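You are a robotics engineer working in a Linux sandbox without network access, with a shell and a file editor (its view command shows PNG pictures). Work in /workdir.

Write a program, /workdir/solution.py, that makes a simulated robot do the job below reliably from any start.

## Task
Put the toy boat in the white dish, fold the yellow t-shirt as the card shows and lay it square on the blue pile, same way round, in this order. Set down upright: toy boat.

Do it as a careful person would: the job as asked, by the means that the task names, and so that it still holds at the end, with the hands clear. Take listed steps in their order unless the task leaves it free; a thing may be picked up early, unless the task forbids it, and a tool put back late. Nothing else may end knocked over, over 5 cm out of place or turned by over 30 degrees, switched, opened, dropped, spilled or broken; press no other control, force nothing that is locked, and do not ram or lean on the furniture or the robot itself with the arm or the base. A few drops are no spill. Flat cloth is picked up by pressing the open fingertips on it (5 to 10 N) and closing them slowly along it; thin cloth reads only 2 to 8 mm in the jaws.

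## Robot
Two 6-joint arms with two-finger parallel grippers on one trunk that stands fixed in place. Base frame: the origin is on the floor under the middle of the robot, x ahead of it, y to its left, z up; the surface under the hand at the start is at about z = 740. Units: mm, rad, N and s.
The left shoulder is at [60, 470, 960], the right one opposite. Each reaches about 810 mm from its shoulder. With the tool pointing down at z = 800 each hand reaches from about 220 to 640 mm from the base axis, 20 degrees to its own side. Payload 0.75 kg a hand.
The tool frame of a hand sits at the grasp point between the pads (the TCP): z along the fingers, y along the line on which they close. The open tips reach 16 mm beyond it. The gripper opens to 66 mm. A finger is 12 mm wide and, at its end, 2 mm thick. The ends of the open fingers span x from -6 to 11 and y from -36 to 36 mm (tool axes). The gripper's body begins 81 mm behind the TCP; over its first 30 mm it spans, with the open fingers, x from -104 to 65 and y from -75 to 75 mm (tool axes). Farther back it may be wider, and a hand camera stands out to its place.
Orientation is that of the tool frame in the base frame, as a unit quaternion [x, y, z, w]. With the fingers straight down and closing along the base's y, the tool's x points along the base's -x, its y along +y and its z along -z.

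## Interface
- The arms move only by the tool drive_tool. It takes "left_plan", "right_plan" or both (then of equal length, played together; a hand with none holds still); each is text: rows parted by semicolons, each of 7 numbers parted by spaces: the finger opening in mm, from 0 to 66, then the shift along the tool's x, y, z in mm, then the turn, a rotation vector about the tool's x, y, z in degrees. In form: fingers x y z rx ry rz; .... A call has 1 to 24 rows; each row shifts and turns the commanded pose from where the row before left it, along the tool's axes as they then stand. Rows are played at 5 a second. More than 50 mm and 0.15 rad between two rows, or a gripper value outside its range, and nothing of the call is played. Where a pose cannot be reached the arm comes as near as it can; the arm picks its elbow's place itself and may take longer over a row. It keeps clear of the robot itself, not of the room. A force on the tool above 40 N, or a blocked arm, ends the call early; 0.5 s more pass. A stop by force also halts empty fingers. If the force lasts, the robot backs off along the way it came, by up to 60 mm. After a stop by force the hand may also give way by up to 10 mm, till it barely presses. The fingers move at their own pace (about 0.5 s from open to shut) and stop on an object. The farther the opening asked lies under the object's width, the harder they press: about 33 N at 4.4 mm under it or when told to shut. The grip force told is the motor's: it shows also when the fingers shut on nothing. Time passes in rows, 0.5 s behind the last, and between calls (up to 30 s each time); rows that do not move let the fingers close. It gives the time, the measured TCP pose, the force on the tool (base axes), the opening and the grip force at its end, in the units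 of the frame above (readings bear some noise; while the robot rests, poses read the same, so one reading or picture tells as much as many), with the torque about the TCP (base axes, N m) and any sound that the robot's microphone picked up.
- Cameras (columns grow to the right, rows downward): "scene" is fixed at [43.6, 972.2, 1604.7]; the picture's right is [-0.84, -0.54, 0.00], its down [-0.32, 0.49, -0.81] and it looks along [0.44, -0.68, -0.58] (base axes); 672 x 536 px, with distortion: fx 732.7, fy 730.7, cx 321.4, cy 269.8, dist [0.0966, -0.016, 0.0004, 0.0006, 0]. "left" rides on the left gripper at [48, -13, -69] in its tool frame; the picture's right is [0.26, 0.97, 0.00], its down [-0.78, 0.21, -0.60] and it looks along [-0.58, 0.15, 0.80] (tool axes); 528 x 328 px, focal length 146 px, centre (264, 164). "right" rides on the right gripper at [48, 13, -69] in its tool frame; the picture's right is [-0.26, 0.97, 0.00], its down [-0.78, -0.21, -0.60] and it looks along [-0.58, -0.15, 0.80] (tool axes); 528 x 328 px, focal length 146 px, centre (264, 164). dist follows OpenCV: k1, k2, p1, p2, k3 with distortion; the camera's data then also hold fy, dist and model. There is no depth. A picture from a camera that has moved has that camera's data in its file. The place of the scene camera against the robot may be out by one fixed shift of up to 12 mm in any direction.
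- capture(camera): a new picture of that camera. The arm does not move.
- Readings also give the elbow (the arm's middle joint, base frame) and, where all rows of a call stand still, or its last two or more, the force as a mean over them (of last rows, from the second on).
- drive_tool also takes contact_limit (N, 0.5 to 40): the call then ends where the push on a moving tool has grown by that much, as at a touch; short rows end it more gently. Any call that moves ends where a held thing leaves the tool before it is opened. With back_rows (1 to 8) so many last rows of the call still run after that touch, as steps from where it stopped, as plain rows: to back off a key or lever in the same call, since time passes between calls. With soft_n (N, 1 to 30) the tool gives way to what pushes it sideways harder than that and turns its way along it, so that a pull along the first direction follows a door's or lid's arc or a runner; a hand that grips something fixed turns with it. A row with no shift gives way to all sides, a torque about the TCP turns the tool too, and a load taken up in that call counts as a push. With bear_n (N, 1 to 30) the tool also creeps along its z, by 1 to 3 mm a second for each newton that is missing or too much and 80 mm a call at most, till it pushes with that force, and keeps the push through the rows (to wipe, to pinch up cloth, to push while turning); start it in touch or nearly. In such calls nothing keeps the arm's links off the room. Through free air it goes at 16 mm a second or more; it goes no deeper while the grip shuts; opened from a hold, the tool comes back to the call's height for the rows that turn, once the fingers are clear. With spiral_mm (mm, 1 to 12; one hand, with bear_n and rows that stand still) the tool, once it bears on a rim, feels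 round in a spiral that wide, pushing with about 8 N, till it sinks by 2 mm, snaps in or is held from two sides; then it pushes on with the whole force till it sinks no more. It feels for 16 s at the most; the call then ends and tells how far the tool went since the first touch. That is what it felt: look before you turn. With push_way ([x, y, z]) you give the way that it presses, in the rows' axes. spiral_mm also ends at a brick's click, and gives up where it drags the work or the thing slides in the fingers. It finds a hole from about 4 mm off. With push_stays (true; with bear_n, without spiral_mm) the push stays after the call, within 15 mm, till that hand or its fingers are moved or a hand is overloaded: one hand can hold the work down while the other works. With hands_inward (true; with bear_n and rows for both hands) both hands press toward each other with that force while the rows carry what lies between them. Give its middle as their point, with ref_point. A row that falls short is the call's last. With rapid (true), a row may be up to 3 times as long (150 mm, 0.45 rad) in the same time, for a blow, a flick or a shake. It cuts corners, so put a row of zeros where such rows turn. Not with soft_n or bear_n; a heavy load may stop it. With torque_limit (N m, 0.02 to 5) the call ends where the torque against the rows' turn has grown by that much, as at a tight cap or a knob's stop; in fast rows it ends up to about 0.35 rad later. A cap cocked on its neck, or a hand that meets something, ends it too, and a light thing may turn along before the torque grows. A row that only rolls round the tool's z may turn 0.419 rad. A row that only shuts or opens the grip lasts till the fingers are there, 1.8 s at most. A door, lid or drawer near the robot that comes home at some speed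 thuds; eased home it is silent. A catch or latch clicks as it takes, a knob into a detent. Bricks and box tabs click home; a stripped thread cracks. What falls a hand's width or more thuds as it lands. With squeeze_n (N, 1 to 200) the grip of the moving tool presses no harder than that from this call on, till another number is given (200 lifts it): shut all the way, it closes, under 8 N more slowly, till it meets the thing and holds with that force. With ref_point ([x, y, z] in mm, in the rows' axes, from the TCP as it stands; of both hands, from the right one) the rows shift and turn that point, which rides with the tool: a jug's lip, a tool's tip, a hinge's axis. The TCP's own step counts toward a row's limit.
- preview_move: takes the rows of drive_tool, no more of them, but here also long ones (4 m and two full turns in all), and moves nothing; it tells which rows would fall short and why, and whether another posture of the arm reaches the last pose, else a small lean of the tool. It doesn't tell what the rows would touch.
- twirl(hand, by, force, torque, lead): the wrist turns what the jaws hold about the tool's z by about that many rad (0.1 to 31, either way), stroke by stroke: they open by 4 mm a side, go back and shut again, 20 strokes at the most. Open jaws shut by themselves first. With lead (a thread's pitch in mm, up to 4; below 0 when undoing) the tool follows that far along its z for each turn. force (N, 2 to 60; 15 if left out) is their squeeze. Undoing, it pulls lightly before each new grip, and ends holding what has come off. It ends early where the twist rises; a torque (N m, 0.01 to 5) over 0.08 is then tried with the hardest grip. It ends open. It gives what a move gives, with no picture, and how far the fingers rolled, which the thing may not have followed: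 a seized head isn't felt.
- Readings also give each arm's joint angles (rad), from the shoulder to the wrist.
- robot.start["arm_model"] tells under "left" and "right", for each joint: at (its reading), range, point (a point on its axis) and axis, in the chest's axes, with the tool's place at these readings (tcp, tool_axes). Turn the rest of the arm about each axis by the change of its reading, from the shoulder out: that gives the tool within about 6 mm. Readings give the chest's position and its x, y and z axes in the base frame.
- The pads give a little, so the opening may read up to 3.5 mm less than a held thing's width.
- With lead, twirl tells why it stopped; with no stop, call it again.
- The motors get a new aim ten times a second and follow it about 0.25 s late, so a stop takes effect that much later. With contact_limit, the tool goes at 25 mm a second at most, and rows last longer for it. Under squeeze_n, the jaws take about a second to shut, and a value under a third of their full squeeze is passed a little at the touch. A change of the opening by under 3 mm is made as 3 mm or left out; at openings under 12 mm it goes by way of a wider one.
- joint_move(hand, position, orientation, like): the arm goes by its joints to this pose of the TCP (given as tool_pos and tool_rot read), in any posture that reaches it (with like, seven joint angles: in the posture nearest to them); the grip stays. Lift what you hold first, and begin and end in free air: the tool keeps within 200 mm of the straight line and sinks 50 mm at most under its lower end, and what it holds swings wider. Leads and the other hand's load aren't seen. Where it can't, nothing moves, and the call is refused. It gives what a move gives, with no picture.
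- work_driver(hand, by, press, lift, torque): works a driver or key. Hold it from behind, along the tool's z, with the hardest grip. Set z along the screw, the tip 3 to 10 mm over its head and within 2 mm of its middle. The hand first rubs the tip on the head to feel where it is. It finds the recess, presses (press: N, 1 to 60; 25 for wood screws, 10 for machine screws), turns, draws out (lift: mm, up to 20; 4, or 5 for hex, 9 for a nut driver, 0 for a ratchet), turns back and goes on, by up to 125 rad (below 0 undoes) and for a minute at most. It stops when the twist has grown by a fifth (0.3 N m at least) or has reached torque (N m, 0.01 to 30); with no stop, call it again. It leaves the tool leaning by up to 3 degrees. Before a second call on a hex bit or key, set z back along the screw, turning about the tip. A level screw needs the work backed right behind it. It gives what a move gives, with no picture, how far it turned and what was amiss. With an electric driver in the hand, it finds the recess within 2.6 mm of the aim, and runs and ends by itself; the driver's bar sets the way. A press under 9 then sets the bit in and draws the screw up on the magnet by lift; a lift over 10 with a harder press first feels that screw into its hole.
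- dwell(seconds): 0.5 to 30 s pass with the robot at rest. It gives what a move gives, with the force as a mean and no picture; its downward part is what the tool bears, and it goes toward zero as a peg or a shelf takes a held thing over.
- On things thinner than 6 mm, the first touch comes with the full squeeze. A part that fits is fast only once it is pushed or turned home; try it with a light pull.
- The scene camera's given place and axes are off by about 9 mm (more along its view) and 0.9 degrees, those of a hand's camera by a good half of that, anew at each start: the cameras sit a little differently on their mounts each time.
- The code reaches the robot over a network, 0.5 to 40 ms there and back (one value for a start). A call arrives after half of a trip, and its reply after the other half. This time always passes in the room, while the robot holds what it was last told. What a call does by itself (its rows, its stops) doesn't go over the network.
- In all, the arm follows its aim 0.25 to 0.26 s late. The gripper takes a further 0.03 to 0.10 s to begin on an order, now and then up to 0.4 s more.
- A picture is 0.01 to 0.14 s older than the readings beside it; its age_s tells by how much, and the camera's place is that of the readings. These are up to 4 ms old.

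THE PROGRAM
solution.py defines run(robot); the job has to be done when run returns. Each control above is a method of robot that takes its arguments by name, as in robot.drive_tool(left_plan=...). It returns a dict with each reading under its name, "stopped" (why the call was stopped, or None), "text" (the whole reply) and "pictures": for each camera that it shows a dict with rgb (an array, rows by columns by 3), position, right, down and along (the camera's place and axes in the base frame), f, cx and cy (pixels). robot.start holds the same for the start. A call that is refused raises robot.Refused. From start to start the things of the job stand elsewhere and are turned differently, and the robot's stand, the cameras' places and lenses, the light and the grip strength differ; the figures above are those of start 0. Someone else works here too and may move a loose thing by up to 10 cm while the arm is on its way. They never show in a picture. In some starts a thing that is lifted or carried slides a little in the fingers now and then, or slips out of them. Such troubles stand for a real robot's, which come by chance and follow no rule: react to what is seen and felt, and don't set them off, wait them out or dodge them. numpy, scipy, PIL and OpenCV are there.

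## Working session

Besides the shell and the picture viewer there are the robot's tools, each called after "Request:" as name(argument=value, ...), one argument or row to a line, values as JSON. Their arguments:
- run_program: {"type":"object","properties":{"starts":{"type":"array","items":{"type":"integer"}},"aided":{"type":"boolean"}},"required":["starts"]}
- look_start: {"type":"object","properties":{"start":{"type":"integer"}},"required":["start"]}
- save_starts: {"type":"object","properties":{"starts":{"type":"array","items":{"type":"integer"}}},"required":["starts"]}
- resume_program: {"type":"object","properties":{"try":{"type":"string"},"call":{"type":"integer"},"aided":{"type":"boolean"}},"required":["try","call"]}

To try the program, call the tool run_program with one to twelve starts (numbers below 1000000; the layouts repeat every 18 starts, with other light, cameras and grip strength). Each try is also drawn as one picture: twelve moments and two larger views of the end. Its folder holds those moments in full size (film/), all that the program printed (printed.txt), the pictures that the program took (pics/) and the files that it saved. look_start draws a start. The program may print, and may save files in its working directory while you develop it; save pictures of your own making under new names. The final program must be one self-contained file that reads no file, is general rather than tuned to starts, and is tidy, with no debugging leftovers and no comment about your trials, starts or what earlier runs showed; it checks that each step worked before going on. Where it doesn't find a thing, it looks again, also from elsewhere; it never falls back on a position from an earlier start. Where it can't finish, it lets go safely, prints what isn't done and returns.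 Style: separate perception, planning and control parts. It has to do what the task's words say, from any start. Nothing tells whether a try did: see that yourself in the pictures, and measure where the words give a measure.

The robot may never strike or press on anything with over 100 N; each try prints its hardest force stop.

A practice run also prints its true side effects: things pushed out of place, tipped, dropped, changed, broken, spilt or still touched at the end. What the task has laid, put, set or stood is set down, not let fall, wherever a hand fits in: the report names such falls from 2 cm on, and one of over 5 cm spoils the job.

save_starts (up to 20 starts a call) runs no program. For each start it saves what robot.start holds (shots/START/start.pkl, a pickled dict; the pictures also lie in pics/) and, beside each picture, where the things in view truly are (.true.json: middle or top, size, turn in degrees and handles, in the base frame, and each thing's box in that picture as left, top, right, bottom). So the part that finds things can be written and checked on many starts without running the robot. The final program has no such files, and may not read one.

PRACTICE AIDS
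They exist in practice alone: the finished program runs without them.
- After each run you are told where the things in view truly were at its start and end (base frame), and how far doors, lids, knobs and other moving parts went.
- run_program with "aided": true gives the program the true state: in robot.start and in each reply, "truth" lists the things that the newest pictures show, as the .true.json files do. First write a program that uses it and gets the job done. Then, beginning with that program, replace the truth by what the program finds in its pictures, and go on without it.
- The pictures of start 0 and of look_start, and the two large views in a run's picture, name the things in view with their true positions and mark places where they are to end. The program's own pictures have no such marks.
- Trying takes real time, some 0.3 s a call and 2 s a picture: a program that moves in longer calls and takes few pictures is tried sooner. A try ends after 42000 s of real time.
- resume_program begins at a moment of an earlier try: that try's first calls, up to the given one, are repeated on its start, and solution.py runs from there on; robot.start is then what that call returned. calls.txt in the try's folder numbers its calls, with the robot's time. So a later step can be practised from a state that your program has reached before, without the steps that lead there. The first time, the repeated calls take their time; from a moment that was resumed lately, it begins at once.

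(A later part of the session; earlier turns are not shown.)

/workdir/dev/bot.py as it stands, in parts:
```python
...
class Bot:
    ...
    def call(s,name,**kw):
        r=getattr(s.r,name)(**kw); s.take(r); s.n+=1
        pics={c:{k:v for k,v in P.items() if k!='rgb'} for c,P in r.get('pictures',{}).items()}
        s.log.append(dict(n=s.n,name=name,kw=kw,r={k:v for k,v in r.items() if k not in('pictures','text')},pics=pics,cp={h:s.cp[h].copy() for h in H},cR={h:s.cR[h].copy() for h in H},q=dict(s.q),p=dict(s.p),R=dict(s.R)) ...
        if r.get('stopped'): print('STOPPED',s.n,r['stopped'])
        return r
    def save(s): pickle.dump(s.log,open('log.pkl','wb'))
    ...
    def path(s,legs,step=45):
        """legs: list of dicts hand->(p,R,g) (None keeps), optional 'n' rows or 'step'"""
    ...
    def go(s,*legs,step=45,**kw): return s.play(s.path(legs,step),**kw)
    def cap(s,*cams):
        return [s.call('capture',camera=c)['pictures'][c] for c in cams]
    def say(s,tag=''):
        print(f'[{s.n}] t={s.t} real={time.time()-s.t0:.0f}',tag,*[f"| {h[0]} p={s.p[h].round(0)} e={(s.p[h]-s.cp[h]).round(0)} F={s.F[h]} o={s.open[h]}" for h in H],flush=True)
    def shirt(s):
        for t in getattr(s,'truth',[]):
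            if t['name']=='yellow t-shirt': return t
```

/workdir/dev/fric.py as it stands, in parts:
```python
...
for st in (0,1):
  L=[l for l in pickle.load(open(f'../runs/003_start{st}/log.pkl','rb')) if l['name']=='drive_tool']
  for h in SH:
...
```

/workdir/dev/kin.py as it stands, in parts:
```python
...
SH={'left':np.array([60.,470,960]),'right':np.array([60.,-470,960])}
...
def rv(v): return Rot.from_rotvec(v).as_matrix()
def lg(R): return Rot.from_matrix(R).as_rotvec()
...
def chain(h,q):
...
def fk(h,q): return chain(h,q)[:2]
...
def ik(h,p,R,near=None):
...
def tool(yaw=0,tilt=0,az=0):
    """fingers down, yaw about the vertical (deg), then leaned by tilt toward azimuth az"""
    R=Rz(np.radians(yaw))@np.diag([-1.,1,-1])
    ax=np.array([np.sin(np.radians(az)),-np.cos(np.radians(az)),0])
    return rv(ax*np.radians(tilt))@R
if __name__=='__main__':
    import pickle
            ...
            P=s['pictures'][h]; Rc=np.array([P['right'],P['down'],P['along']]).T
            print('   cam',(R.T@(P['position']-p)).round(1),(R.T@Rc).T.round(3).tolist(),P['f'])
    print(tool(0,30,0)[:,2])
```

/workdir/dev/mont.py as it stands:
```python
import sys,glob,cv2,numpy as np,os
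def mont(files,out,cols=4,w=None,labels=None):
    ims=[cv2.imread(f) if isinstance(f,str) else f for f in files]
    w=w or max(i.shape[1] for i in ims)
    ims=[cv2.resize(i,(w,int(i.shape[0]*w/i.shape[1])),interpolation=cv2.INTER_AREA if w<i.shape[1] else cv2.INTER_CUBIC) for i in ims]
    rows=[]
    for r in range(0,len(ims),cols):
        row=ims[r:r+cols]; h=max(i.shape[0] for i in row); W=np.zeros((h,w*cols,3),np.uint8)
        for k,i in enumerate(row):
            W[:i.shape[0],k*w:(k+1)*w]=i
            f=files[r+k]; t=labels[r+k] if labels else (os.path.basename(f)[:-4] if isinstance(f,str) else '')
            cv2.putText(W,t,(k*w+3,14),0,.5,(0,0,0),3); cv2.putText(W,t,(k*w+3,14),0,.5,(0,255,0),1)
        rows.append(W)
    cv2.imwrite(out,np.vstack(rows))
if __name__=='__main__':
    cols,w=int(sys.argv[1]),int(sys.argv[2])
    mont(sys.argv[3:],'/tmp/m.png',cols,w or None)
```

View /tmp/m.png

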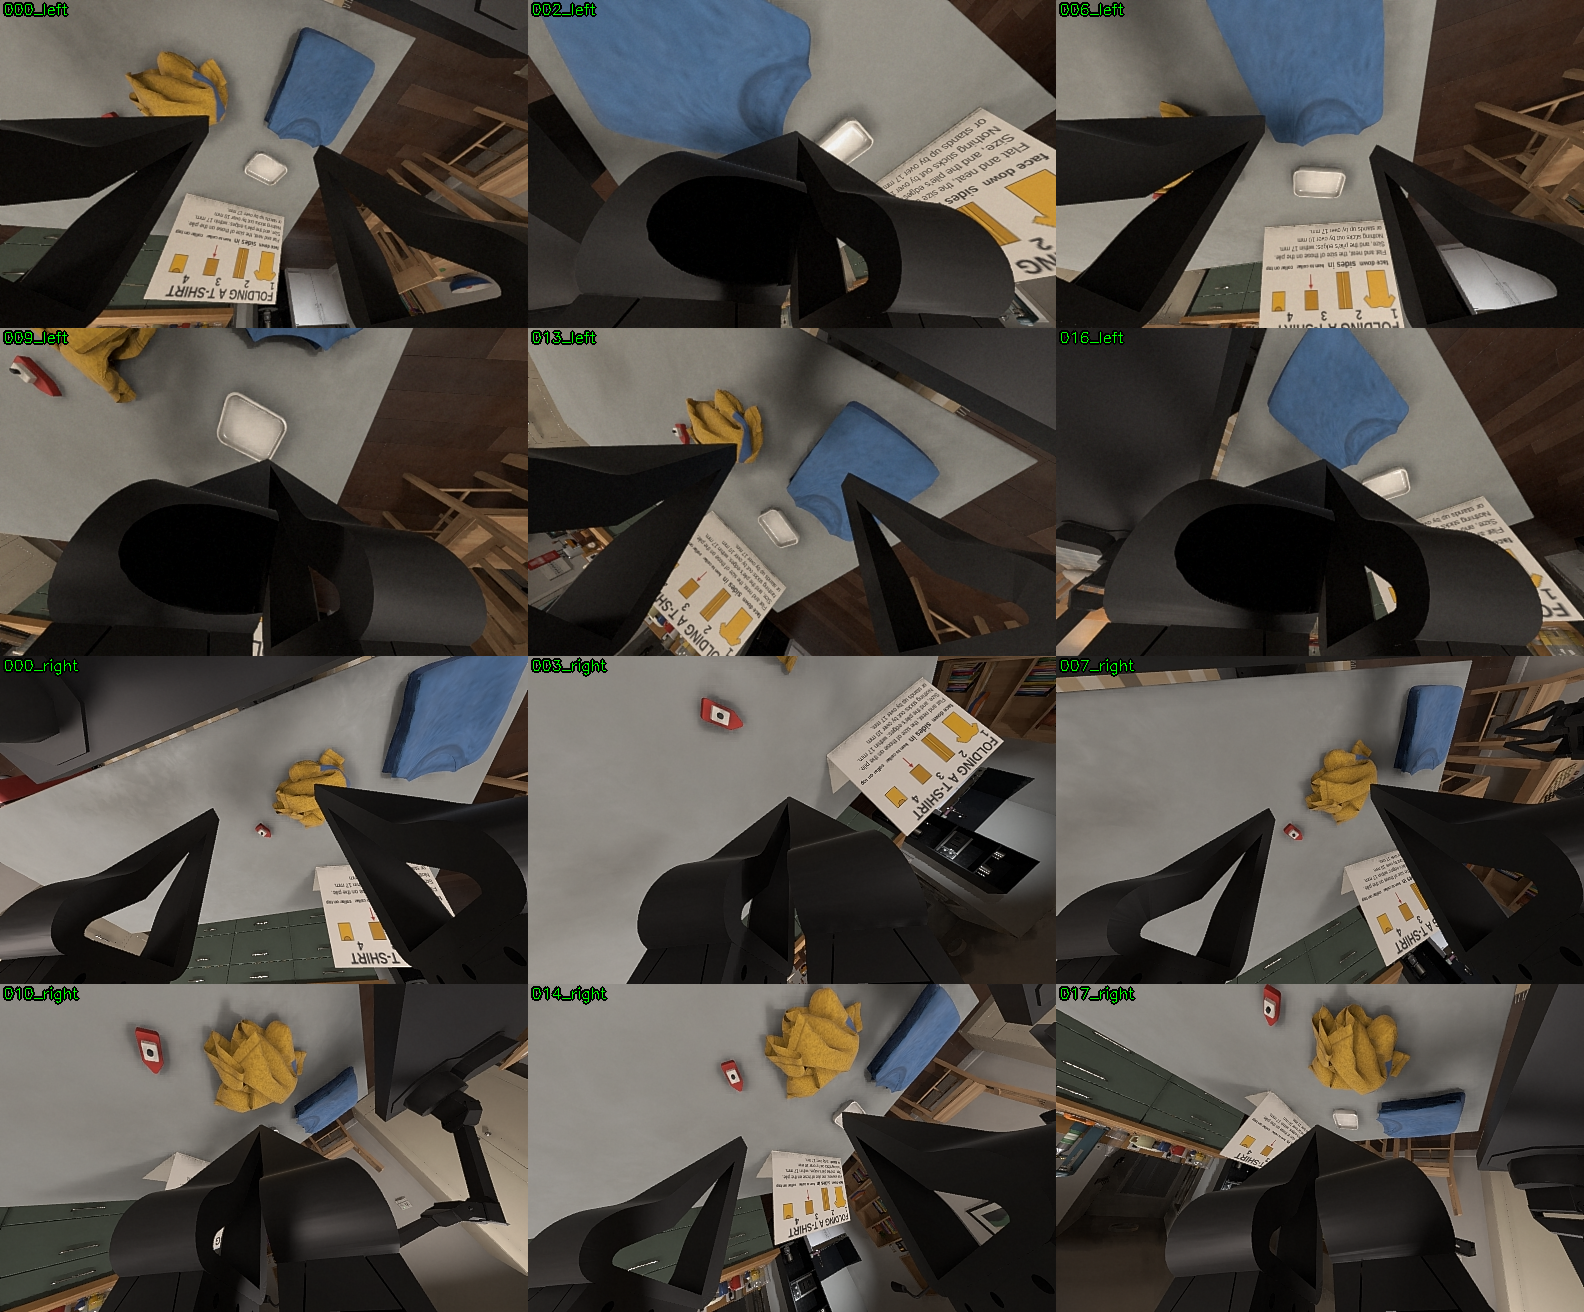

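```bash
cd /workdir/dev; cat > sfm.py <<'EOF'
import pickle,numpy as np,cv2,glob,json,sys,itertools
from kin import *
import scipy.sparse as sp, scipy.sparse.linalg as spl
np.set_printoptions(precision=2,suppress=True,linewidth=200)
def load(run):
    L=pickle.load(open(run+'/log.pkl','rb')); V=[]
    fs={c:sorted(glob.glob(f'{run}/pics/*_{c}.png'))[1:] for c in ('left','right','scene')}; k={c:0 for c in fs}
    for l in L:
        for c,P in l['pics'].items():
            v=dict(P,cam=c,file=fs[c][k[c]],n=l['n']); k[c]+=1
            v['C']=np.array(P['position']); v['Rc']=Rot.from_matrix(np.array([P['right'],P['down'],P['along']]).T).as_matrix()
            if c!='scene': v['q']=ik(c,l['p'][c],l['R'][c],l['q'][c]); v['p']=l['p'][c]; v['R']=l['R'][c]; v['g']=l['cp']
            V.append(v)
    return V,L
def feats(v):
    im=cv2.imread(v['file']); g=cv2.cvtColor(im,cv2.COLOR_BGR2GRAY)
    s=2 if v['cam']!='scene' else 1
    G=cv2.resize(g,None,fx=s,fy=s,interpolation=cv2.INTER_CUBIC)
    dark=(im.max(2)<45)&(im.max(2).astype(int)-im.min(2)<10)
    if v['cam']!='scene': dark[:100]=0
    dark=cv2.morphologyEx(dark.astype(np.uint8),cv2.MORPH_OPEN,np.ones((7,7)))
    m=255*(1-cv2.dilate(dark,np.ones((11,11)))); m=cv2.resize(m,None,fx=s,fy=s,interpolation=0)
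    kp,d=cv2.SIFT_create(1500,contrastThreshold=0.02,enable_precise_upscale=True).detectAndCompute(G,m)
    uv=(np.array([k.pt for k in kp])+.5)/s-.5
    d=np.sqrt(d/d.sum(1,keepdims=True))
    if v['cam']=='scene':
        K=np.array([[v['f'],0,v['cx']],[0,v['fy'],v['cy']],[0,0,1]]); xy=cv2.undistortPoints(uv[:,None]+.5,K,np.array(v['dist']))[:,0]
    else: xy=(uv+.5-[v['cx'],v['cy']])/v['f']
    v['xy']=xy; v['d']=d; b=np.c_[xy,np.ones(len(xy))]; v['b']=b/np.linalg.norm(b,axis=1,keepdims=True)
def match(a,b,tol):
    D=2-2*a['d']@b['d'].T
    j=D.argmin(1); S=np.partition(D,1,axis=1); i=np.arange(len(j))
    ok=(S[:,0]<0.64*S[:,1])&(D.argmin(0)[j]==i); i,j=i[ok],j[ok]
    ra,rb=a['b'][i]@a['Rc'].T,b['b'][j]@b['Rc'].T; t=b['C']-a['C']
    n=np.cross(ra,t); n/=np.linalg.norm(n,axis=1,keepdims=True)
    ok=np.abs((n*rb).sum(1))<tol; i,j=i[ok],j[ok]
    if len(i)<12: return []
    E,m=cv2.findEssentialMat(a['xy'][i],b['xy'][j],np.eye(3),cv2.RANSAC,0.999,1.0/146)
    if m is None or m.sum()<10: return []
    m=m[:,0]>0
    return list(zip(i[m],j[m]))
def tracks(V):
    par={}
    def f(x):
        while par.setdefault(x,x)!=x: par[x]=par[par[x]]; x=par[x]
        return x
    for a,b in itertools.combinations(range(len(V)),2):
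        for i,j in match(V[a],V[b],0.2): par[f((a,i))]=f((b,j))
    T={}
    for x in list(par): T.setdefault(f(x),[]).append(x)
    return [t for t in T.values() if len(t)>=3 and len({a for a,_ in t})==len(t)]
def hat(v):
    M=np.zeros(v.shape[:-1]+(3,3)); M[...,0,1]=-v[...,2];M[...,0,2]=v[...,1];M[...,1,2]=-v[...,0]; return M-np.swapaxes(M,-1,-2)
def ba(V,T):
    C=np.array([v['C'] for v in V]); R=np.array([v['Rc'] for v in V]); C0,R0=C.copy(),R.copy(); F=np.array([v['f'] for v in V])
    X=[];ci=[];pi=[];xy=[]
    for t in T:
        A=np.zeros((3,3));bb=np.zeros(3)
        for a,i in t:
            r=R[a]@V[a]['b'][i]; M=np.eye(3)-np.outer(r,r); A+=M; bb+=M@C[a]
        x=np.linalg.solve(A+1e-9*np.eye(3),bb)
        if min((x-C[a])@R[a][:,2] for a,i in t)<60: continue
        for a,i in t: ci.append(a);pi.append(len(X));xy.append(V[a]['xy'][i])
        X.append(x)
    X=np.array(X);ci=np.array(ci);pi=np.array(pi);xy=np.array(xy);n=len(V);N=len(ci)
    for it in range(50):
        c=max(0.6,10*0.8**it)
        P=np.einsum('nji,nj->ni',R[ci],X[pi]-C[ci]); z=np.maximum(P[:,2],20)
        r=(P[:,:2]/z[:,None]-xy)*F[ci,None]; e=np.linalg.norm(r,axis=1); w=np.sqrt(1/(1+(e/c)**2))*(P[:,2]>20)/0.4
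        Jp=np.zeros((N,2,3)); Jp[:,0,0]=Jp[:,1,1]=1/z; Jp[:,:,2]=-P[:,:2]/z[:,None]**2; Jp*=(F[ci]*w)[:,None,None]
        JX=Jp@np.swapaxes(R[ci],1,2); JR=JX@hat(X[pi]-C[ci])
        vals=np.concatenate([-JX,JR,JX],2); cols=np.concatenate([ci[:,None]*6+np.arange(6),6*n+pi[:,None]*3+np.arange(3)],1)
        J=sp.csr_matrix((vals.ravel(),(np.repeat(np.arange(2*N),9),np.repeat(cols,2,0).ravel())),shape=(2*N,6*n+3*len(X)))
        pw=np.r_[np.tile([1/10.**2]*3+[1/0.08**2]*3,n),np.full(3*len(X),1e-6)]
        pr=np.r_[np.c_[C-C0,[lg(a@b.T) for a,b in zip(R,R0)]].ravel(),np.zeros(3*len(X))]
        Hh=(J.T@J).tocsc(); Hh=Hh+sp.diags(pw+1e-5*Hh.diagonal()*(it<30))
        d=-spl.spsolve(Hh.tocsc(),J.T@(r*w[:,None]).ravel()+pw*pr,permc_spec='MMD_AT_PLUS_A')
        dc=d[:6*n].reshape(n,6); C+=dc[:,:3]; R=rv(dc[:,3:])@R; X+=d[6*n:].reshape(-1,3)
    print('obs',N,'median',np.median(e),'in',(e<1).mean())
    for k,v in enumerate(V): v['Ct']=C[k]; v['Rt']=R[k]; v['cnt']=int(((ci==k)&(e<1)).sum())
    return X,ci,pi,xy,e
if __name__=='__main__':
    run=sys.argv[1]; V,L=load(run)
    sc=[v for v in V if v['cam']=='scene'][:1]; V=[v for v in V if v['cam']!='scene']+sc
    for v in V: feats(v)
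    T=tracks(V); out=ba(V,T)
    for v in V: v.pop('d')
    pickle.dump((V,out),open(run+'/sfm.pkl','wb'))
    if len(sys.argv)>2:
      for c in ('left','right','scene'):
        for v in V:
            if v['cam']==c: print(c[0],v['cnt'],v.get('q'),'dC',v['Ct']-v['C'],'dR',np.degrees(lg(v['Rt']@v['Rc'].T)),'tool',np.degrees(v['R'].T@lg(v['Rt']@v['Rc'].T)) if 'R' in v else '')
EOF
export OMP_NUM_THREADS=1 OPENBLAS_NUM_THREADS=1; (python3 sfm.py ../runs/003_start0; python3 sfm.py ../runs/003_start2) & time python3 sfm.py ../runs/003_start1 v; python3 sfm.py ../runs/003_start3; wait
```

```text
obs 6293 median 0.20063629662101434 in 0.8531701890989989
l 101 [ 0.4   0.05  2.06  0.03  0.77 -1.09] dC [-3.56 -4.38  1.45] dR [ 1.87  0.24 -0.87] tool [0.2  1.66 1.23]
l 258 [ 0.55 -0.    2.01 -0.01  1.05  0.03] dC [ 0.97 -0.39 -4.09] dR [ 1.92 -0.17 -0.6 ] tool [-1.69  0.81  0.75]
l 29 [0.33 0.6  0.92 0.14 1.59 0.15] dC [ 1.78  5.54 -3.08] dR [1.8  0.47 0.01] tool [-1.68  0.8  -0.11]
l 293 [ 0.6  -0.32  2.28  0.48  0.88  0.57] dC [-0.65  0.67 -7.44] dR [ 1.55 -0.33 -1.01] tool [-1.48 -0.11  1.15]
l 64 [ 0.55 -0.26  2.01  0.11  1.29 -0.63] dC [-1.65 -7.13 -1.96] dR [ 2.46 -0.29 -0.28] tool [-1.21  2.14  0.4 ]
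l 196 [ 1.11  0.04  1.84 -0.67  0.98  0.38] dC [ 5.44 -4.33  3.85] dR [ 1.75 -1.28  0.34] tool [-1.89  0.7   0.88]
l 8 [0.32 0.49 1.18 0.52 1.33 0.53] dC [ 3.83 11.12 -0.29] dR [ 1.4   0.73 -0.85] tool [-1.65  0.61  0.36]
l 177 [ 0.68  0.56  0.83 -0.13  1.49  0.7 ] dC [ 3.15  5.51 -2.41] dR [ 1.89 -0.27  0.55] tool [-1.96 -0.34  0.03]
l 124 [ 0.86 -0.33  2.36 -0.32  0.67  0.04] dC [ 2.57 -5.03  0.35] dR [ 2.11 -0.9  -0.25] tool [-1.51  1.13  1.33]
l 127 [0.49 0.75 0.86 0.14 1.39 0.67] dC [-0.71  7.34 -6.78] dR [ 1.8  -0.32 -0.31] tool [-1.69 -0.59  0.48]
l 45 [ 0.46 -0.03  1.78 -0.04  1.05  0.12] dC [ 1.87  2.47 -2.37] dR [ 2.02  0.02 -0.14] tool [-1.74  0.71  0.76]
l 102 [ 0.19  0.51  0.98  0.47  1.55 -0.9 ] dC [-3.01 -3.27 -0.8 ] dR [ 1.97  0.17 -0.29] tool [-0.64  1.89  0.17]
l 71 [ 0.62  0.04  2.   -0.38  0.85 -0.28] dC [ 1.09 -3.73  0.27] dR [ 2.19 -0.37 -0.22] tool [-1.21  1.57  1.02]
l 61 [ 0.65  0.02  2.03  0.32  0.95 -0.78] dC [-1.98 -6.55 -3.32] dR [ 1.77 -0.64 -0.89] tool [-0.88  1.61  1.  ]
l 58 [ 0.59 -0.51  2.23 -0.14  0.93  0.3 ] dC [ 2.88 -0.2  -1.9 ] dR [ 2.14 -0.32 -0.03] tool [-1.84  0.42  1.05]
l 65 [ 0.53  0.51  1.3   0.01  1.33 -0.86] dC [-1.83 -3.63 -1.09] dR [ 2.15 -0.08 -0.35] tool [-0.48  2.1   0.35]
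l 13 [0.54 0.03 2.2  0.02 0.62 0.01] dC [ 1.58 -1.51 -1.86] dR [ 1.93  0.08 -1.  ] tool [-1.29  1.05  1.4 ]
l 197 [ 0.5   0.14  1.73 -0.36  0.75  0.49] dC [3.06 2.75 1.18] dR [ 2.2  -0.06  0.09] tool [-1.83  0.36  1.18]
l 14 [ 0.92 -0.01  1.77  0.08  1.3   0.16] dC [ 2.22 -5.64 -7.39] dR [ 2.15 -1.22 -0.05] tool [-2.4   0.56  0.16]
l 128 [ 0.84  0.    2.09  0.34  0.82 -0.06] dC [ 0.79 -3.93 -4.35] dR [ 1.61 -0.71 -1.02] tool [-1.46  0.78  1.17]
l 14 [ 0.93  0.04  2.09 -0.2   0.87  0.26] dC [ 3.64 -4.16 -3.16] dR [ 2.01 -1.03 -0.54] tool [-2.01  0.61  0.98]
l 157 [ 0.56  0.18  1.84 -0.01  1.1   0.17] dC [ 1.03  1.26 -4.05] dR [ 1.87 -0.09 -0.61] tool [-1.75  0.64  0.64]
l 77 [ 0.72  0.45  1.59 -0.46  0.62 -0.46] dC [ 0.47 -7.01  2.39] dR [ 2.22 -0.69  0.1 ] tool [-0.75  1.84  1.2 ]
l 150 [ 0.53  0.49  1.45 -0.32  0.98  0.79] dC [ 1.94  6.98 -0.27] dR [ 1.99  0.05 -0.23] tool [-1.78 -0.22  0.88]
l 0 [0.45 0.39 1.55 0.05 1.19 0.73] dC [0. 0. 0.] dR [0. 0. 0.] tool [0. 0. 0.]
l 193 [ 0.65 -0.15  2.01  0.06  0.95  0.03] dC [ 2.3  -1.44 -1.86] dR [ 1.97 -0.32 -0.43] tool [-1.59  0.89  0.92]
r 314 [0.47 0.19 1.67 0.21 0.7  0.65] dC [4.29 2.64 5.52] dR [ 3.95  2.89 -2.33] tool [-1.75  2.1   4.68]
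r 101 [ 0.65 -0.03  1.78  0.35  1.22  0.38] dC [-0.77  1.54  6.96] dR [ 2.34  3.59 -2.2 ] tool [-2.91  2.05  3.25]
r 30 [ 0.57  0.22  1.56  0.45  1.14 -0.71] dC [-1.88  1.79  3.23] dR [ 2.17  3.25 -2.16] tool [-2.62 -1.19  3.41]
r 143 [ 0.55  0.18  1.46  0.27  1.2  -0.14] dC [-0.87  1.95  4.52] dR [ 2.72  3.31 -1.91] tool [-3.31  0.46  3.29]
r 95 [ 1.04 -0.18  1.97 -0.43  0.78 -0.04] dC [-1.43 -4.3  -2.69] dR [ 1.94  3.88 -2.77] tool [-2.36  0.92  4.48]
r 105 [ 0.68 -0.15  1.81 -0.    1.37 -0.81] dC [-2.92 -1.08  0.17] dR [ 1.84  2.73 -2.53] tool [-2.64 -1.4   2.88]
r 247 [ 0.46  0.08  1.77 -0.38  0.79  0.54] dC [ 2.71  2.02 -0.04] dR [ 4.06  2.13 -2.87] tool [-2.02  1.97  4.62]
r 66 [ 0.66  0.4   1.37 -0.04  1.18  1.01] dC [2.64 3.83 5.56] dR [ 2.9   3.04 -2.86] tool [-1.28  3.36  3.59]
r 222 [ 0.52  0.29  1.34 -0.23  1.19  0.27] dC [0.54 2.3  0.51] dR [ 3.53  2.39 -2.35] tool [-3.01  1.66  3.45]
r 116 [ 0.69  0.26  1.66 -0.12  0.7   0.3 ] dC [0.74 0.48 2.06] dR [ 2.98  3.27 -2.96] tool [-2.07  1.48  4.68]
r 47 [ 0.92 -0.    2.03 -0.04  0.87  0.68] dC [-1.59  0.07  3.67] dR [ 1.85  3.4  -3.63] tool [-1.79  2.3   4.43]
r 81 [ 0.58  0.4   1.6  -0.12  1.03  0.05] dC [0.1  1.16 1.9 ] dR [ 2.47  2.46 -3.63] tool [-2.99  1.08  3.9 ]
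r 6 [ 0.47  0.7   0.93  0.07  1.45 -0.81] dC [-0.58  0.9   2.59] dR [ 2.1   2.41 -2.6 ] tool [-2.64 -1.31  2.87]
r 79 [ 0.34  0.23  1.59  0.33  1.27 -0.01] dC [2.38 3.66 6.1 ] dR [ 3.01  2.69 -2.47] tool [-3.46  0.94  3.09]
r 22 [ 0.89  0.08  2.33 -1.37  0.51  1.48] dC [ 2.59 -4.49 -2.56] dR [ 2.22  1.47 -4.67] tool [0.88 1.71 5.02]
r 107 [ 0.42  0.38  1.21  0.35  1.01 -0.49] dC [0.66 2.53 4.52] dR [ 3.45  3.27 -1.42] tool [-3.03 -0.45  3.9 ]
r 87 [ 0.9  -0.25  2.2  -0.05  0.57  0.55] dC [-0.6  -0.62  3.23] dR [ 2.29  4.05 -2.8 ] tool [-1.43  1.77  4.93]
r 97 [ 0.46 -0.52  2.36  0.22  0.92 -0.78] dC [-1.27  1.4   0.62] dR [ 2.9   2.76 -2.75] tool [-2.27 -1.12  4.14]
r 12 [ 0.87  0.    2.11 -0.22  0.93 -0.04] dC [ 0.79  0.79 -2.49] dR [ 1.7   2.58 -4.15] tool [-2.77  0.68  4.32]
r 150 [ 0.59  0.3   1.49 -0.71  1.07 -0.41] dC [ 0.74 -3.29 -4.01] dR [ 3.38  1.57 -3.15] tool [-2.93 -0.14  3.89]
r 53 [ 1.05  0.2   1.52 -0.48  1.42  0.21] dC [-3.2  -4.36 -0.6 ] dR [ 1.74  2.85 -2.94] tool [-3.06  1.73  2.72]
r 111 [ 0.89  0.04  1.84 -0.25  1.22 -0.37] dC [-3.2  -3.51 -1.3 ] dR [ 1.49  2.59 -3.47] tool [-3.07 -0.08  3.41]
r 17 [ 1.    0.01  1.98 -0.36  1.1  -0.17] dC [-1.07 -4.26 -3.69] dR [ 1.18  2.52 -3.81] tool [-2.85  0.68  3.7 ]
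r 40 [ 0.26  0.34  1.86  0.79  0.93 -1.43] dC [2.46 2.51 6.52] dR [ 2.48  2.69 -3.16] tool [-1.19 -2.21  4.13]
r 2 [ 0.37  0.24  1.67 -0.01  1.21 -0.73] dC [-5.66  0.91  3.52] dR [ 2.13  4.32 -3.9 ] tool [-4.77  0.12  3.96]
r 143 [0.42 0.5  0.94 0.11 1.42 0.66] dC [2.   2.13 5.1 ] dR [ 3.63  2.56 -1.28] tool [-2.62  2.84  2.53]
s 154 None dC [-24.86  11.98   0.06] dR [ 0.05 -0.62  1.23] tool 
obs 8302 median 0.2408992245934553 in 0.8271500843170321
obs 8262 median 0.23523299040278228 in 0.846163156620673
obs 7864 median 0.23903196430137075 in 0.8213377416073245
real	0m54.495s
user	0m50.584s
sys	0m3.432s
```

```bash
cd /workdir/dev; cat > fitm.py <<'EOF'
import pickle,numpy as np,sys
from kin import *
from scipy.optimize import least_squares
np.set_printoptions(precision=2,suppress=True,linewidth=220)
def grav(h,q):
    p,R,a,pts=chain(h,q)
    ms=[(0.8,(pts[1]+pts[2])/2,2),(0.35,pts[2]*.67+pts[3]*.33,3),(0.45,pts[2]*.2+pts[3]*.8,4),(0.9,pts[3]+R[:,2]*90,6)]
    t=np.zeros(6)
    for m,c,n in ms:
        for j in range(n): t[j]+=a[j]@np.cross((c-pts[j])/1000,[0,0,-9.81*m])
    return t
for st in range(4):
    V,out=pickle.load(open(f'../runs/003_start{st}/sfm.pkl','rb'))
    V=[v for v in V if v['cam']!='scene' and v['cnt']>=45]
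    for v in V:
        v['tau']=grav(v['cam'],v['q']); v['m']=v['R'].T@(v['C']-v['p']); v['M']=v['R'].T@v['Rc']
    for mode in ('mount','joint','joint+comp'):
        def res(x,raw=False):
            out=[]; G=rv(x[:3]); 
            for v in V:
                y=x[7:22] if v['cam']=='left' else x[22:37]
                dq=y[:6]*(mode!='mount'); dq=dq.copy()
                if 'comp' in mode: dq[[1,2,4]]+=y[12:15]*v['tau'][[1,2,4]]
                p,R=fk(v['cam'],v['q']+dq)
                C=p+R@(v['m']+y[6:9]*100); Rc=R@rv(y[9:12])@v['M']
                c0=np.array([400,0,1000.]); Ct=(1+x[6])*G@(v['Ct']-c0)+c0+x[3:6]*100
                out.append(np.r_[Ct-C,np.degrees(lg(G@v['Rt']@Rc.T))])
            out=np.array(out)
            if raw: return out
            w=np.sqrt([min(v['cnt'],150)/100 for v in V])[:,None]
            return np.r_[(out/[.7,.7,.7,.12,.12,.12]*w).ravel(),x/0.06]
        s=least_squares(res,np.zeros(37),loss='soft_l1'); x=s.x; r=res(x,True)
        print(st,mode,'rms',np.sqrt((r**2).mean(0)),'G',np.degrees(x[:3]),x[3:7]*100)
        if mode!='mount':
            for y in (x[7:22],x[22:37]): print('     dq',np.degrees(y[:6]),'m',y[6:9]*100,np.degrees(y[9:12]),'c',np.degrees(y[12:15]))
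EOF
python3 fitm.py
```

```text
0 mount rms [1.23 1.12 2.48 0.78 0.54 0.44] G [0.41 0.31 0.15] [-5.85 -3.79  5.01  1.82]
0 joint rms [0.49 0.59 2.53 0.11 0.19 0.06] G [0.4  0.23 0.36] [-6.59  0.47  4.5   1.67]
     dq [-0.51  0.42 -0.61  0.49  2.22 -0.45] m [ 4.13 -2.28 -9.27] [0.3  0.52 0.67] c [-0. -0. -0.]
     dq [ 0.99  0.08  0.09 -1.7  -0.82 -2.16] m [10.54 -0.26 -5.7 ] [ 0.5   0.47 -1.18] c [0. 0. 0.]
0 joint+comp rms [0.47 0.59 2.53 0.11 0.19 0.06] G [0.41 0.22 0.38] [-6.65  0.83  4.48  1.66]
     dq [-0.54  0.27 -0.27  0.48  2.18 -0.44] m [ 4.17 -2.28 -9.16] [0.3  0.53 0.68] c [ 0.01 -0.07  0.28]
     dq [ 1.02  0.21 -0.33 -1.68 -0.82 -2.16] m [10.52 -0.27 -5.67] [ 0.52  0.48 -1.18] c [-0.02  0.1  -0.17]
1 mount rms [1.32 1.91 1.77 0.71 0.61 0.57] G [-0.81 -0.12 -0.96] [ 2.57  0.36 -3.08 -0.47]
1 joint rms [0.59 0.72 0.82 0.08 0.09 0.06] G [ 0.03  0.22 -0.98] [ 0.97  0.1  -2.52 -0.11]
     dq [ 0.43  0.06 -0.08 -1.67  0.94 -0.58] m [-7.03  2.69  6.12] [ 0.01  0.22 -0.11] c [-0. -0. -0.]
     dq [-0.95 -0.12  0.01  3.37  0.59  1.24] m [1.31 1.33 2.  ] [-0.22  0.54  1.01] c [0. 0. 0.]
1 joint+comp rms [0.58 0.72 0.82 0.09 0.09 0.06] G [ 0.03  0.25 -0.99] [ 0.81 -0.06 -2.6  -0.09]
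     dq [ 0.45  0.04  0.08 -1.67  0.93 -0.57] m [-7.05  2.67  6.11] [ 0.02  0.22 -0.11] c [ 0.   -0.04  0.19]
     dq [-0.96 -0.34 -0.04  3.38  0.61  1.24] m [1.24 1.28 2.09] [-0.23  0.54  1.01] c [ 0.03  0.03 -0.11]
2 mount rms [1.77 2.49 2.8  0.83 0.86 0.88] G [-0.54  0.14 -0.12] [-5.1  -2.83  0.91 -0.2 ]
2 joint rms [1.38 0.61 2.85 0.08 0.52 0.07] G [-0.36  0.32 -0.35] [-3.61 -4.92  3.15  0.34]
     dq [-1.05 -0.08 -0.25  3.36  0.24  0.06] m [-0.84 -3.15  1.58] [0.3  0.03 0.77] c [ 0. -0. -0.]
     dq [-0.98 -0.3  -0.03  2.46  0.6  -0.74] m [ 6.57  2.4  -4.17] [ 0.74 -1.   -1.2 ] c [0. 0. 0.]
2 joint+comp rms [1.4  0.59 2.8  0.08 0.53 0.07] G [-0.36  0.34 -0.35] [-3.69 -4.84  3.02  0.35]
     dq [-1.07 -0.23 -0.21  3.39  0.27  0.06] m [-0.93 -3.22  1.68] [0.29 0.06 0.79] c [ 0.02  0.01 -0.26]
     dq [-0.97 -0.33 -0.18  2.48  0.61 -0.76] m [ 6.55  2.41 -4.23] [ 0.74 -0.99 -1.18] c [ 0.01  0.04 -0.12]
3 mount rms [2.59 3.06 2.62 1.56 0.83 1.04] G [ 0.43 -0.01 -0.25] [-1.46  3.89  0.01 -0.69]
3 joint rms [0.51 0.47 0.48 0.06 0.07 0.04] G [ 0.08  0.82 -0.64] [-3.8  -2.96  0.47  0.15]
     dq [-0.47 -0.09 -0.12  2.54  1.49  0.72] m [-1.17 -1.1   1.88] [ 0.33 -0.05 -0.24] c [-0. -0.  0.]
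     dq [-1.59 -0.39  0.43  3.39  2.87  0.86] m [-5.59  2.64  1.93] [-0.07  0.15 -0.31] c [0. 0. 0.]
3 joint+comp rms [0.49 0.44 0.44 0.06 0.07 0.04] G [ 0.08  0.87 -0.66] [-3.96 -3.24  0.38  0.17]
     dq [-0.45 -0.05 -0.37  2.57  1.54  0.72] m [-1.2  -1.12  1.72] [ 0.33 -0.03 -0.24] c [-0.    0.06 -0.45]
     dq [-1.61 -0.64  0.76  3.39  2.87  0.88] m [-5.6   2.61  1.87] [-0.09  0.16 -0.33] c [ 0.03 -0.06  0.03]
```

```bash
cd /workdir/dev; cat >> bot.py <<'EOF'
import os,sys
def startno(): return int(os.getcwd().split('start')[-1].split('_')[0])
def quiet(): sys.stdout=open('out.txt','w',buffering=1)
def lean(h,p,yaw,tmin=0,reach=575):
    p=np.array(p,float); d=p-SH[h]; az=np.degrees(np.arctan2(d[1],d[0]))
    for t in range(tmin,120,2):
        R=tool(yaw,t,az)
        if np.linalg.norm(p-R[:,2]*HAND-SH[h])<reach: return R
    return R
def azim(h,p): d=np.array(p)-SH[h]; return np.degrees(np.arctan2(d[1],d[0]))
def radial(h,p,tilt,roll=0): a=azim(h,p); return tool(a+roll,tilt,a)
EOF
cat > /workdir/solution.py <<'EOF'
import sys; sys.path.insert(0,'/workdir/dev')
from bot import *
def run(robot):
    quiet(); b=Bot(robot); st=startno()
    T={t['name']:t for t in robot.start['truth']}; S=T['yellow t-shirt']
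    c=np.array(S['centre']); oc=np.array(S['own_corners'])
    tgt={1:c,13:oc[3],2:oc[2],3:np.array(S['neck'])}[st].copy()
    h='right'; R=lean(h,[*tgt[:2],756],azim(h,tgt))
    lp=np.array([330,330,1100.])
    b.go({'left':(lp,radial('left',lp,30)),h:(np.r_[tgt[:2],756]-R[:,2]*130,R)})
    b.cap('right','scene')
    b.go({h:(np.r_[tgt[:2],748],R),'step':20}); b.say('pressed'); b.cap('right')
    b.go({h:(None,None,0),'n':8},{h:(),'n':2}); b.say('shut'); b.cap('right')
    p=np.r_[tgt[:2],900]; b.go({h:(p,lean(h,p,azim(h,p)))}); b.say('lift'); b.cap('right','scene')
    p=np.array([430,-150,1100.]); b.go({h:(p,radial(h,p,70))}); b.say('lift'); b.cap('right','scene')
    p=np.array([430,-150,1300.]); lp=np.array([330,200,1050.])
    b.go({h:(p,radial(h,p,80)),'left':(lp,radial('left',lp,90))}); b.say('lift'); b.cap('right','scene','left'); print(b.shirt())
    b.call('dwell',seconds=1); b.cap('left'); b.say()
    for k in range(3):
        b.go({h:(p+[0,0,-100],),'step':100},{h:(),'n':1},{h:(p,),'step':100},{h:(),'n':1},rapid=True)
    b.cap('left','scene'); b.say(); print(b.shirt())
    p=np.array([430,-100,1150.]); p2=np.array([430,-560,790.])
    b.go({h:(p,radial(h,p,70))},{h:(p2,radial(h,p2,20))}); b.cap('scene','left'); b.say()
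    b.go({h:(None,None,66),'n':3},{h:(p2+[0,0,250],)}); b.cap('scene','left','right'); b.say(); print(b.shirt())
    b.save()
EOF
```

```text
(no output)
```

Request:
run_program(
  starts=[1,13,2,3],
  aided=true,
)

```text
start 1: the program ran to its end; ended at 27 s after 31 calls; force stops 0; side effects: none; picture: runs/004_start1/film.png
truly, at the start (base frame, mm): toy boat middle [510.0, -177.0, 757.0], turned 29.0 degrees; white dish top [571.0, 226.0, 745.0], turned -113.0 degrees; yellow t-shirt middle [418.0, -13.0, 768.0], its own corners (two of the hem, then the upper outer ends) [[352.0, -5.0, 742.0], [395.0, -87.0, 742.0], [429.0, -109.0, 741.0], [361.0, 61.0, 741.0]], the middle of its top edge [519.0, -17.0, 742.0], 20% lying open; folded blue t-shirt middle [344.0, 288.0, 771.0], turned -94.0 degrees; folded blue t-shirt middle [342.0, 276.0, 750.0], turned -96.0 degrees; white dish middle [571.0, 226.0, 751.0], turned -113.0 degrees
truly, at the end (base frame, mm): toy boat middle [510.0, -177.0, 757.0], turned 29.0 degrees; white dish top [571.0, 226.0, 745.0], turned -113.0 degrees; yellow t-shirt middle [439.0, -458.0, 761.0], its own corners (two of the hem, then the upper outer ends) [[363.0, -432.0, 742.0], [374.0, -500.0, 743.0], [416.0, -484.0, 741.0], [427.0, -238.0, 746.0]], the middle of its top edge [444.0, -406.0, 750.0], 32% lying open; folded blue t-shirt middle [344.0, 288.0, 771.0], turned -94.0 degrees; folded blue t-shirt middle [342.0, 276.0, 750.0], turned -96.0 degrees; white dish middle [571.0, 226.0, 751.0], turned -113.0 degrees

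start 13: the program ran to its end; ended at 36 s after 31 calls; force stops 0; side effects: none; picture: runs/004_start13/film.png
truly, at the start (base frame, mm): toy boat middle [490.0, -223.0, 757.0], turned -3.0 degrees; white dish top [626.0, 190.0, 745.0], turned -91.0 degrees; yellow t-shirt middle [359.0, 9.0, 768.0], its own corners (two of the hem, then the upper outer ends) [[294.0, 4.0, 742.0], [351.0, -68.0, 742.0], [389.0, -83.0, 741.0], [289.0, 71.0, 741.0]], the middle of its top edge [460.0, 25.0, 742.0], 20% lying open; folded blue t-shirt middle [347.0, 278.0, 771.0], turned -97.0 degrees; folded blue t-shirt middle [345.0, 264.0, 750.0], turned -100.0 degrees; white dish middle [626.0, 190.0, 751.0], turned -91.0 degrees
truly, at the end (base frame, mm): toy boat middle [490.0, -223.0, 757.0], turned -3.0 degrees; white dish top [626.0, 190.0, 745.0], turned -91.0 degrees; yellow t-shirt middle [436.0, -476.0, 760.0], its own corners (two of the hem, then the upper outer ends) [[365.0, -396.0, 742.0], [417.0, -448.0, 741.0], [500.0, -340.0, 741.0], [430.0, -522.0, 772.0]], the middle of its top edge [485.0, -353.0, 758.0], 25% lying open; folded blue t-shirt middle [347.0, 278.0, 771.0], turned -97.0 degrees; folded blue t-shirt middle [345.0, 264.0, 750.0], turned -100.0 degrees; white dish middle [626.0, 190.0, 751.0], turned -91.0 degrees

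start 2: the program ran to its end; ended at 31 s after 31 calls; force stops 0; side effects: none; picture: runs/004_start2/film.png
truly, at the start (base frame, mm): toy boat middle [470.0, -258.0, 757.0], turned 90.0 degrees; white dish top [627.0, 130.0, 745.0], turned -109.0 degrees; yellow t-shirt middle [367.0, -85.0, 768.0], its own corners (two of the hem, then the upper outer ends) [[309.0, -55.0, 742.0], [319.0, -146.0, 742.0], [343.0, -179.0, 741.0], [341.0, 5.0, 741.0]], the middle of its top edge [461.0, -126.0, 742.0], 20% lying open; folded blue t-shirt middle [360.0, 198.0, 771.0], turned -80.0 degrees; folded blue t-shirt middle [362.0, 196.0, 750.0], turned -82.0 degrees; white dish middle [627.0, 130.0, 751.0], turned -109.0 degrees
truly, at the end (base frame, mm): white dish top [627.0, 130.0, 745.0], turned -109.0 degrees; yellow t-shirt middle [458.0, -317.0, 756.0], its own corners (two of the hem, then the upper outer ends) [[397.0, -91.0, 742.0], [395.0, -314.0, 741.0], [425.0, -563.0, 741.0], [513.0, -200.0, 741.0]], the middle of its top edge [451.0, -328.0, 761.0], 40% lying open; folded blue t-shirt middle [360.0, 198.0, 771.0], turned -80.0 degrees; folded blue t-shirt middle [362.0, 196.0, 750.0], turned -82.0 degrees; white dish middle [627.0, 130.0, 751.0], turned -109.0 degrees

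start 3: the program ran to its end; ended at 31 s after 31 calls; force stops 0; side effects: none; picture: runs/004_start3/film.png
truly, at the start (base frame, mm): toy boat middle [537.0, -186.0, 757.0], turned 161.0 degrees; white dish top [529.0, 100.0, 745.0], turned -86.0 degrees; yellow t-shirt middle [341.0, -30.0, 768.0], its own corners (two of the hem, then the upper outer ends) [[278.0, -13.0, 742.0], [308.0, -100.0, 742.0], [338.0, -127.0, 741.0], [296.0, 52.0, 741.0]], the middle of its top edge [441.0, -49.0, 742.0], 20% lying open; folded blue t-shirt middle [320.0, 261.0, 771.0], turned -92.0 degrees; folded blue t-shirt middle [318.0, 251.0, 750.0], turned -94.0 degrees; white dish middle [529.0, 100.0, 751.0], turned -86.0 degrees; folding card middle [754.0, -13.0, 872.0], turned -83.0 degrees
truly, at the end (base frame, mm): toy boat middle [537.0, -186.0, 757.0], turned 161.0 degrees; white dish top [529.0, 100.0, 745.0], turned -86.0 degrees; yellow t-shirt middle [427.0, -378.0, 755.0], its own corners (two of the hem, then the upper outer ends) [[492.0, -182.0, 742.0], [372.0, -202.0, 747.0], [362.0, -440.0, 741.0], [514.0, -336.0, 741.0]], the middle of its top edge [437.0, -564.0, 742.0], 38% lying open; folded blue t-shirt middle [320.0, 261.0, 771.0], turned -92.0 degrees; folded blue t-shirt middle [318.0, 251.0, 750.0], turned -94.0 degrees; white dish middle [529.0, 100.0, 751.0], turned -86.0 degrees
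```

```bash
cd /workdir; ls runs; cat runs/004_start1/out.txt; grep -h shut runs/004*/out.txt; python3 dev/mont.py 4 500 $(ls runs/004_start1/pics/*.png | tail -n +4)
```

```text
002_start0
003_start0
003_start1
003_start2
003_start3
004_start1
004_start13
004_start2
004_start3
[4] t=4.0 real=37 pressed | l p=[ 328.  330. 1099.] e=[-2.  0. -1.] F=[ 4.5 -4.6  4.1] o=65.9 | r p=[420.  -8. 766.] e=[ 2.  5. 18.] F=[ -7.8 -10.2  15.6] o=65.9
[6] t=7.3 real=163 shut | l p=[ 328.  330. 1099.] e=[-2.  0. -1.] F=[ 4.1 -4.5  4.9] o=65.9 | r p=[428. -11. 765.] e=[10.  2. 17.] F=[-3.3 -7.1 11.4] o=9.1
[8] t=8.7 real=206 lift | l p=[ 328.  330. 1099.] e=[-2.  0. -1.] F=[ 4.4 -4.6  3.6] o=65.9 | r p=[417. -15. 884.] e=[ -1.  -2. -16.] F=[ 0.5  0.4 -4.9] o=8.6
[11] t=11.0 real=258 lift | l p=[ 328.  330. 1099.] e=[-2.  0. -1.] F=[ 4.9 -4.3  5. ] o=65.9 | r p=[ 428. -147. 1093.] e=[-2.  3. -7.] F=[7.5 6.4 0.4] o=8.6
[14] t=13.4 real=319 lift | l p=[ 332.  203. 1051.] e=[2. 3. 1.] F=[ 1.4 -0.4  4.5] o=65.9 | r p=[ 429. -152. 1297.] e=[-1. -2. -3.] F=[-6.6 -3.8 -8.3] o=8.6
{'name': 'yellow t-shirt', 'centre': [451.0, -135.0, 1196.0], 'corners': [[522.0, -195.0, 1141.0], [483.0, -67.0, 1031.0], [406.0, -93.0, 1204.0], [442.0, -209.0, 1246.0]], 'top_z': 1338.0, 'own_corners': [[465.0, -156.0, 1129.0], [442.0, -156.0, 1207.0], [455.0, -188.0, 1161.0], [427.0, -92.0, 978.0]], 'lies_open': 0.1, 'neck': [523.0, -188.0, 1134.0]}
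[19] t=15.1 real=361  | l p=[ 331.  202. 1050.] e=[1. 2. 0.] F=[0.8 1.3 3.8] o=65.9 | r p=[ 429. -152. 1297.] e=[-1. -2. -3.] F=[-7.7 -3.2 -8. ] o=8.6
[24] t=19.6 real=465  | l p=[ 331.  202. 1050.] e=[ 1.  2. -0.] F=[-0.7  0.9  3.9] o=65.9 | r p=[ 427. -156. 1296.] e=[-3. -6. -4.] F=[-5.3 -3.8 -7. ] o=8.6
{'name': 'yellow t-shirt', 'centre': [447.0, -142.0, 1194.0], 'corners': [[510.0, -206.0, 1138.0], [473.0, -80.0, 1024.0], [403.0, -100.0, 1185.0], [438.0, -214.0, 1247.0]], 'top_z': 1334.0, 'own_corners': [[457.0, -166.0, 1127.0], [439.0, -162.0, 1206.0], [448.0, -196.0, 1160.0], [419.0, -111.0, 973.0]], 'lies_open': 0.09, 'neck': [508.0, -200.0, 1130.0]}
[27] t=23.7 real=553  | l p=[ 331.  202. 1050.] e=[ 1.  2. -0.] F=[0.9 0.2 5. ] o=65.9 | r p=[ 425. -550.  785.] e=[-5. 10. -5.] F=[-5.8  0.7  2.9] o=8.0
[31] t=26.8 real=597  | l p=[ 331.  202. 1050.] e=[ 1.  2. -0.] F=[1.1 1.4 4.3] o=65.9 | r p=[ 428. -552. 1025.] e=[ -2.   8. -15.] F=[ 0.4  0.  -3.4] o=65.9
{'name': 'yellow t-shirt', 'centre': [439.0, -458.0, 761.0], 'corners': [[489.0, -278.0, 744.0], [416.0, -235.0, 744.0], [362.0, -582.0, 749.0], [482.0, -594.0, 743.0]], 'top_z': 813.0, 'own_corners': [[363.0, -432.0, 742.0], [374.0, -500.0, 743.0], [416.0, -484.0, 741.0], [427.0, -238.0, 746.0]], 'lies_open': 0.32, 'neck': [444.0, -406.0, 750.0]}
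[6] t=7.3 real=163 shut | l p=[ 328.  330. 1099.] e=[-2.  0. -1.] F=[ 4.1 -4.5  4.9] o=65.9 | r p=[428. -11. 765.] e=[10.  2. 17.] F=[-3.3 -7.1 11.4] o=9.1
[6] t=12.4 real=279 shut | l p=[ 327.  330. 1101.] e=[-3. -0.  1.] F=[ 5.3 -4.4  4.9] o=66.1 | r p=[300.  74. 761.] e=[11.  3. 13.] F=[4.2 6.8 9.7] o=8.0
[6] t=11.1 real=179 shut | l p=[ 328.  330. 1100.] e=[-2.  0. -0.] F=[ 4.5 -3.7  5.3] o=66.0 | r p=[ 359. -185.  756.] e=[16. -6.  7.] F=[-0.4 -8.5  8.6] o=4.6
[6] t=12.0 real=272 shut | l p=[ 330.  331. 1099.] e=[-0.  1. -1.] F=[ 4.9 -3.4  3.3] o=66.0 | r p=[442. -40. 758.] e=[ 1.  9. 10.] F=[3.5 7.1 9. ] o=8.5
```

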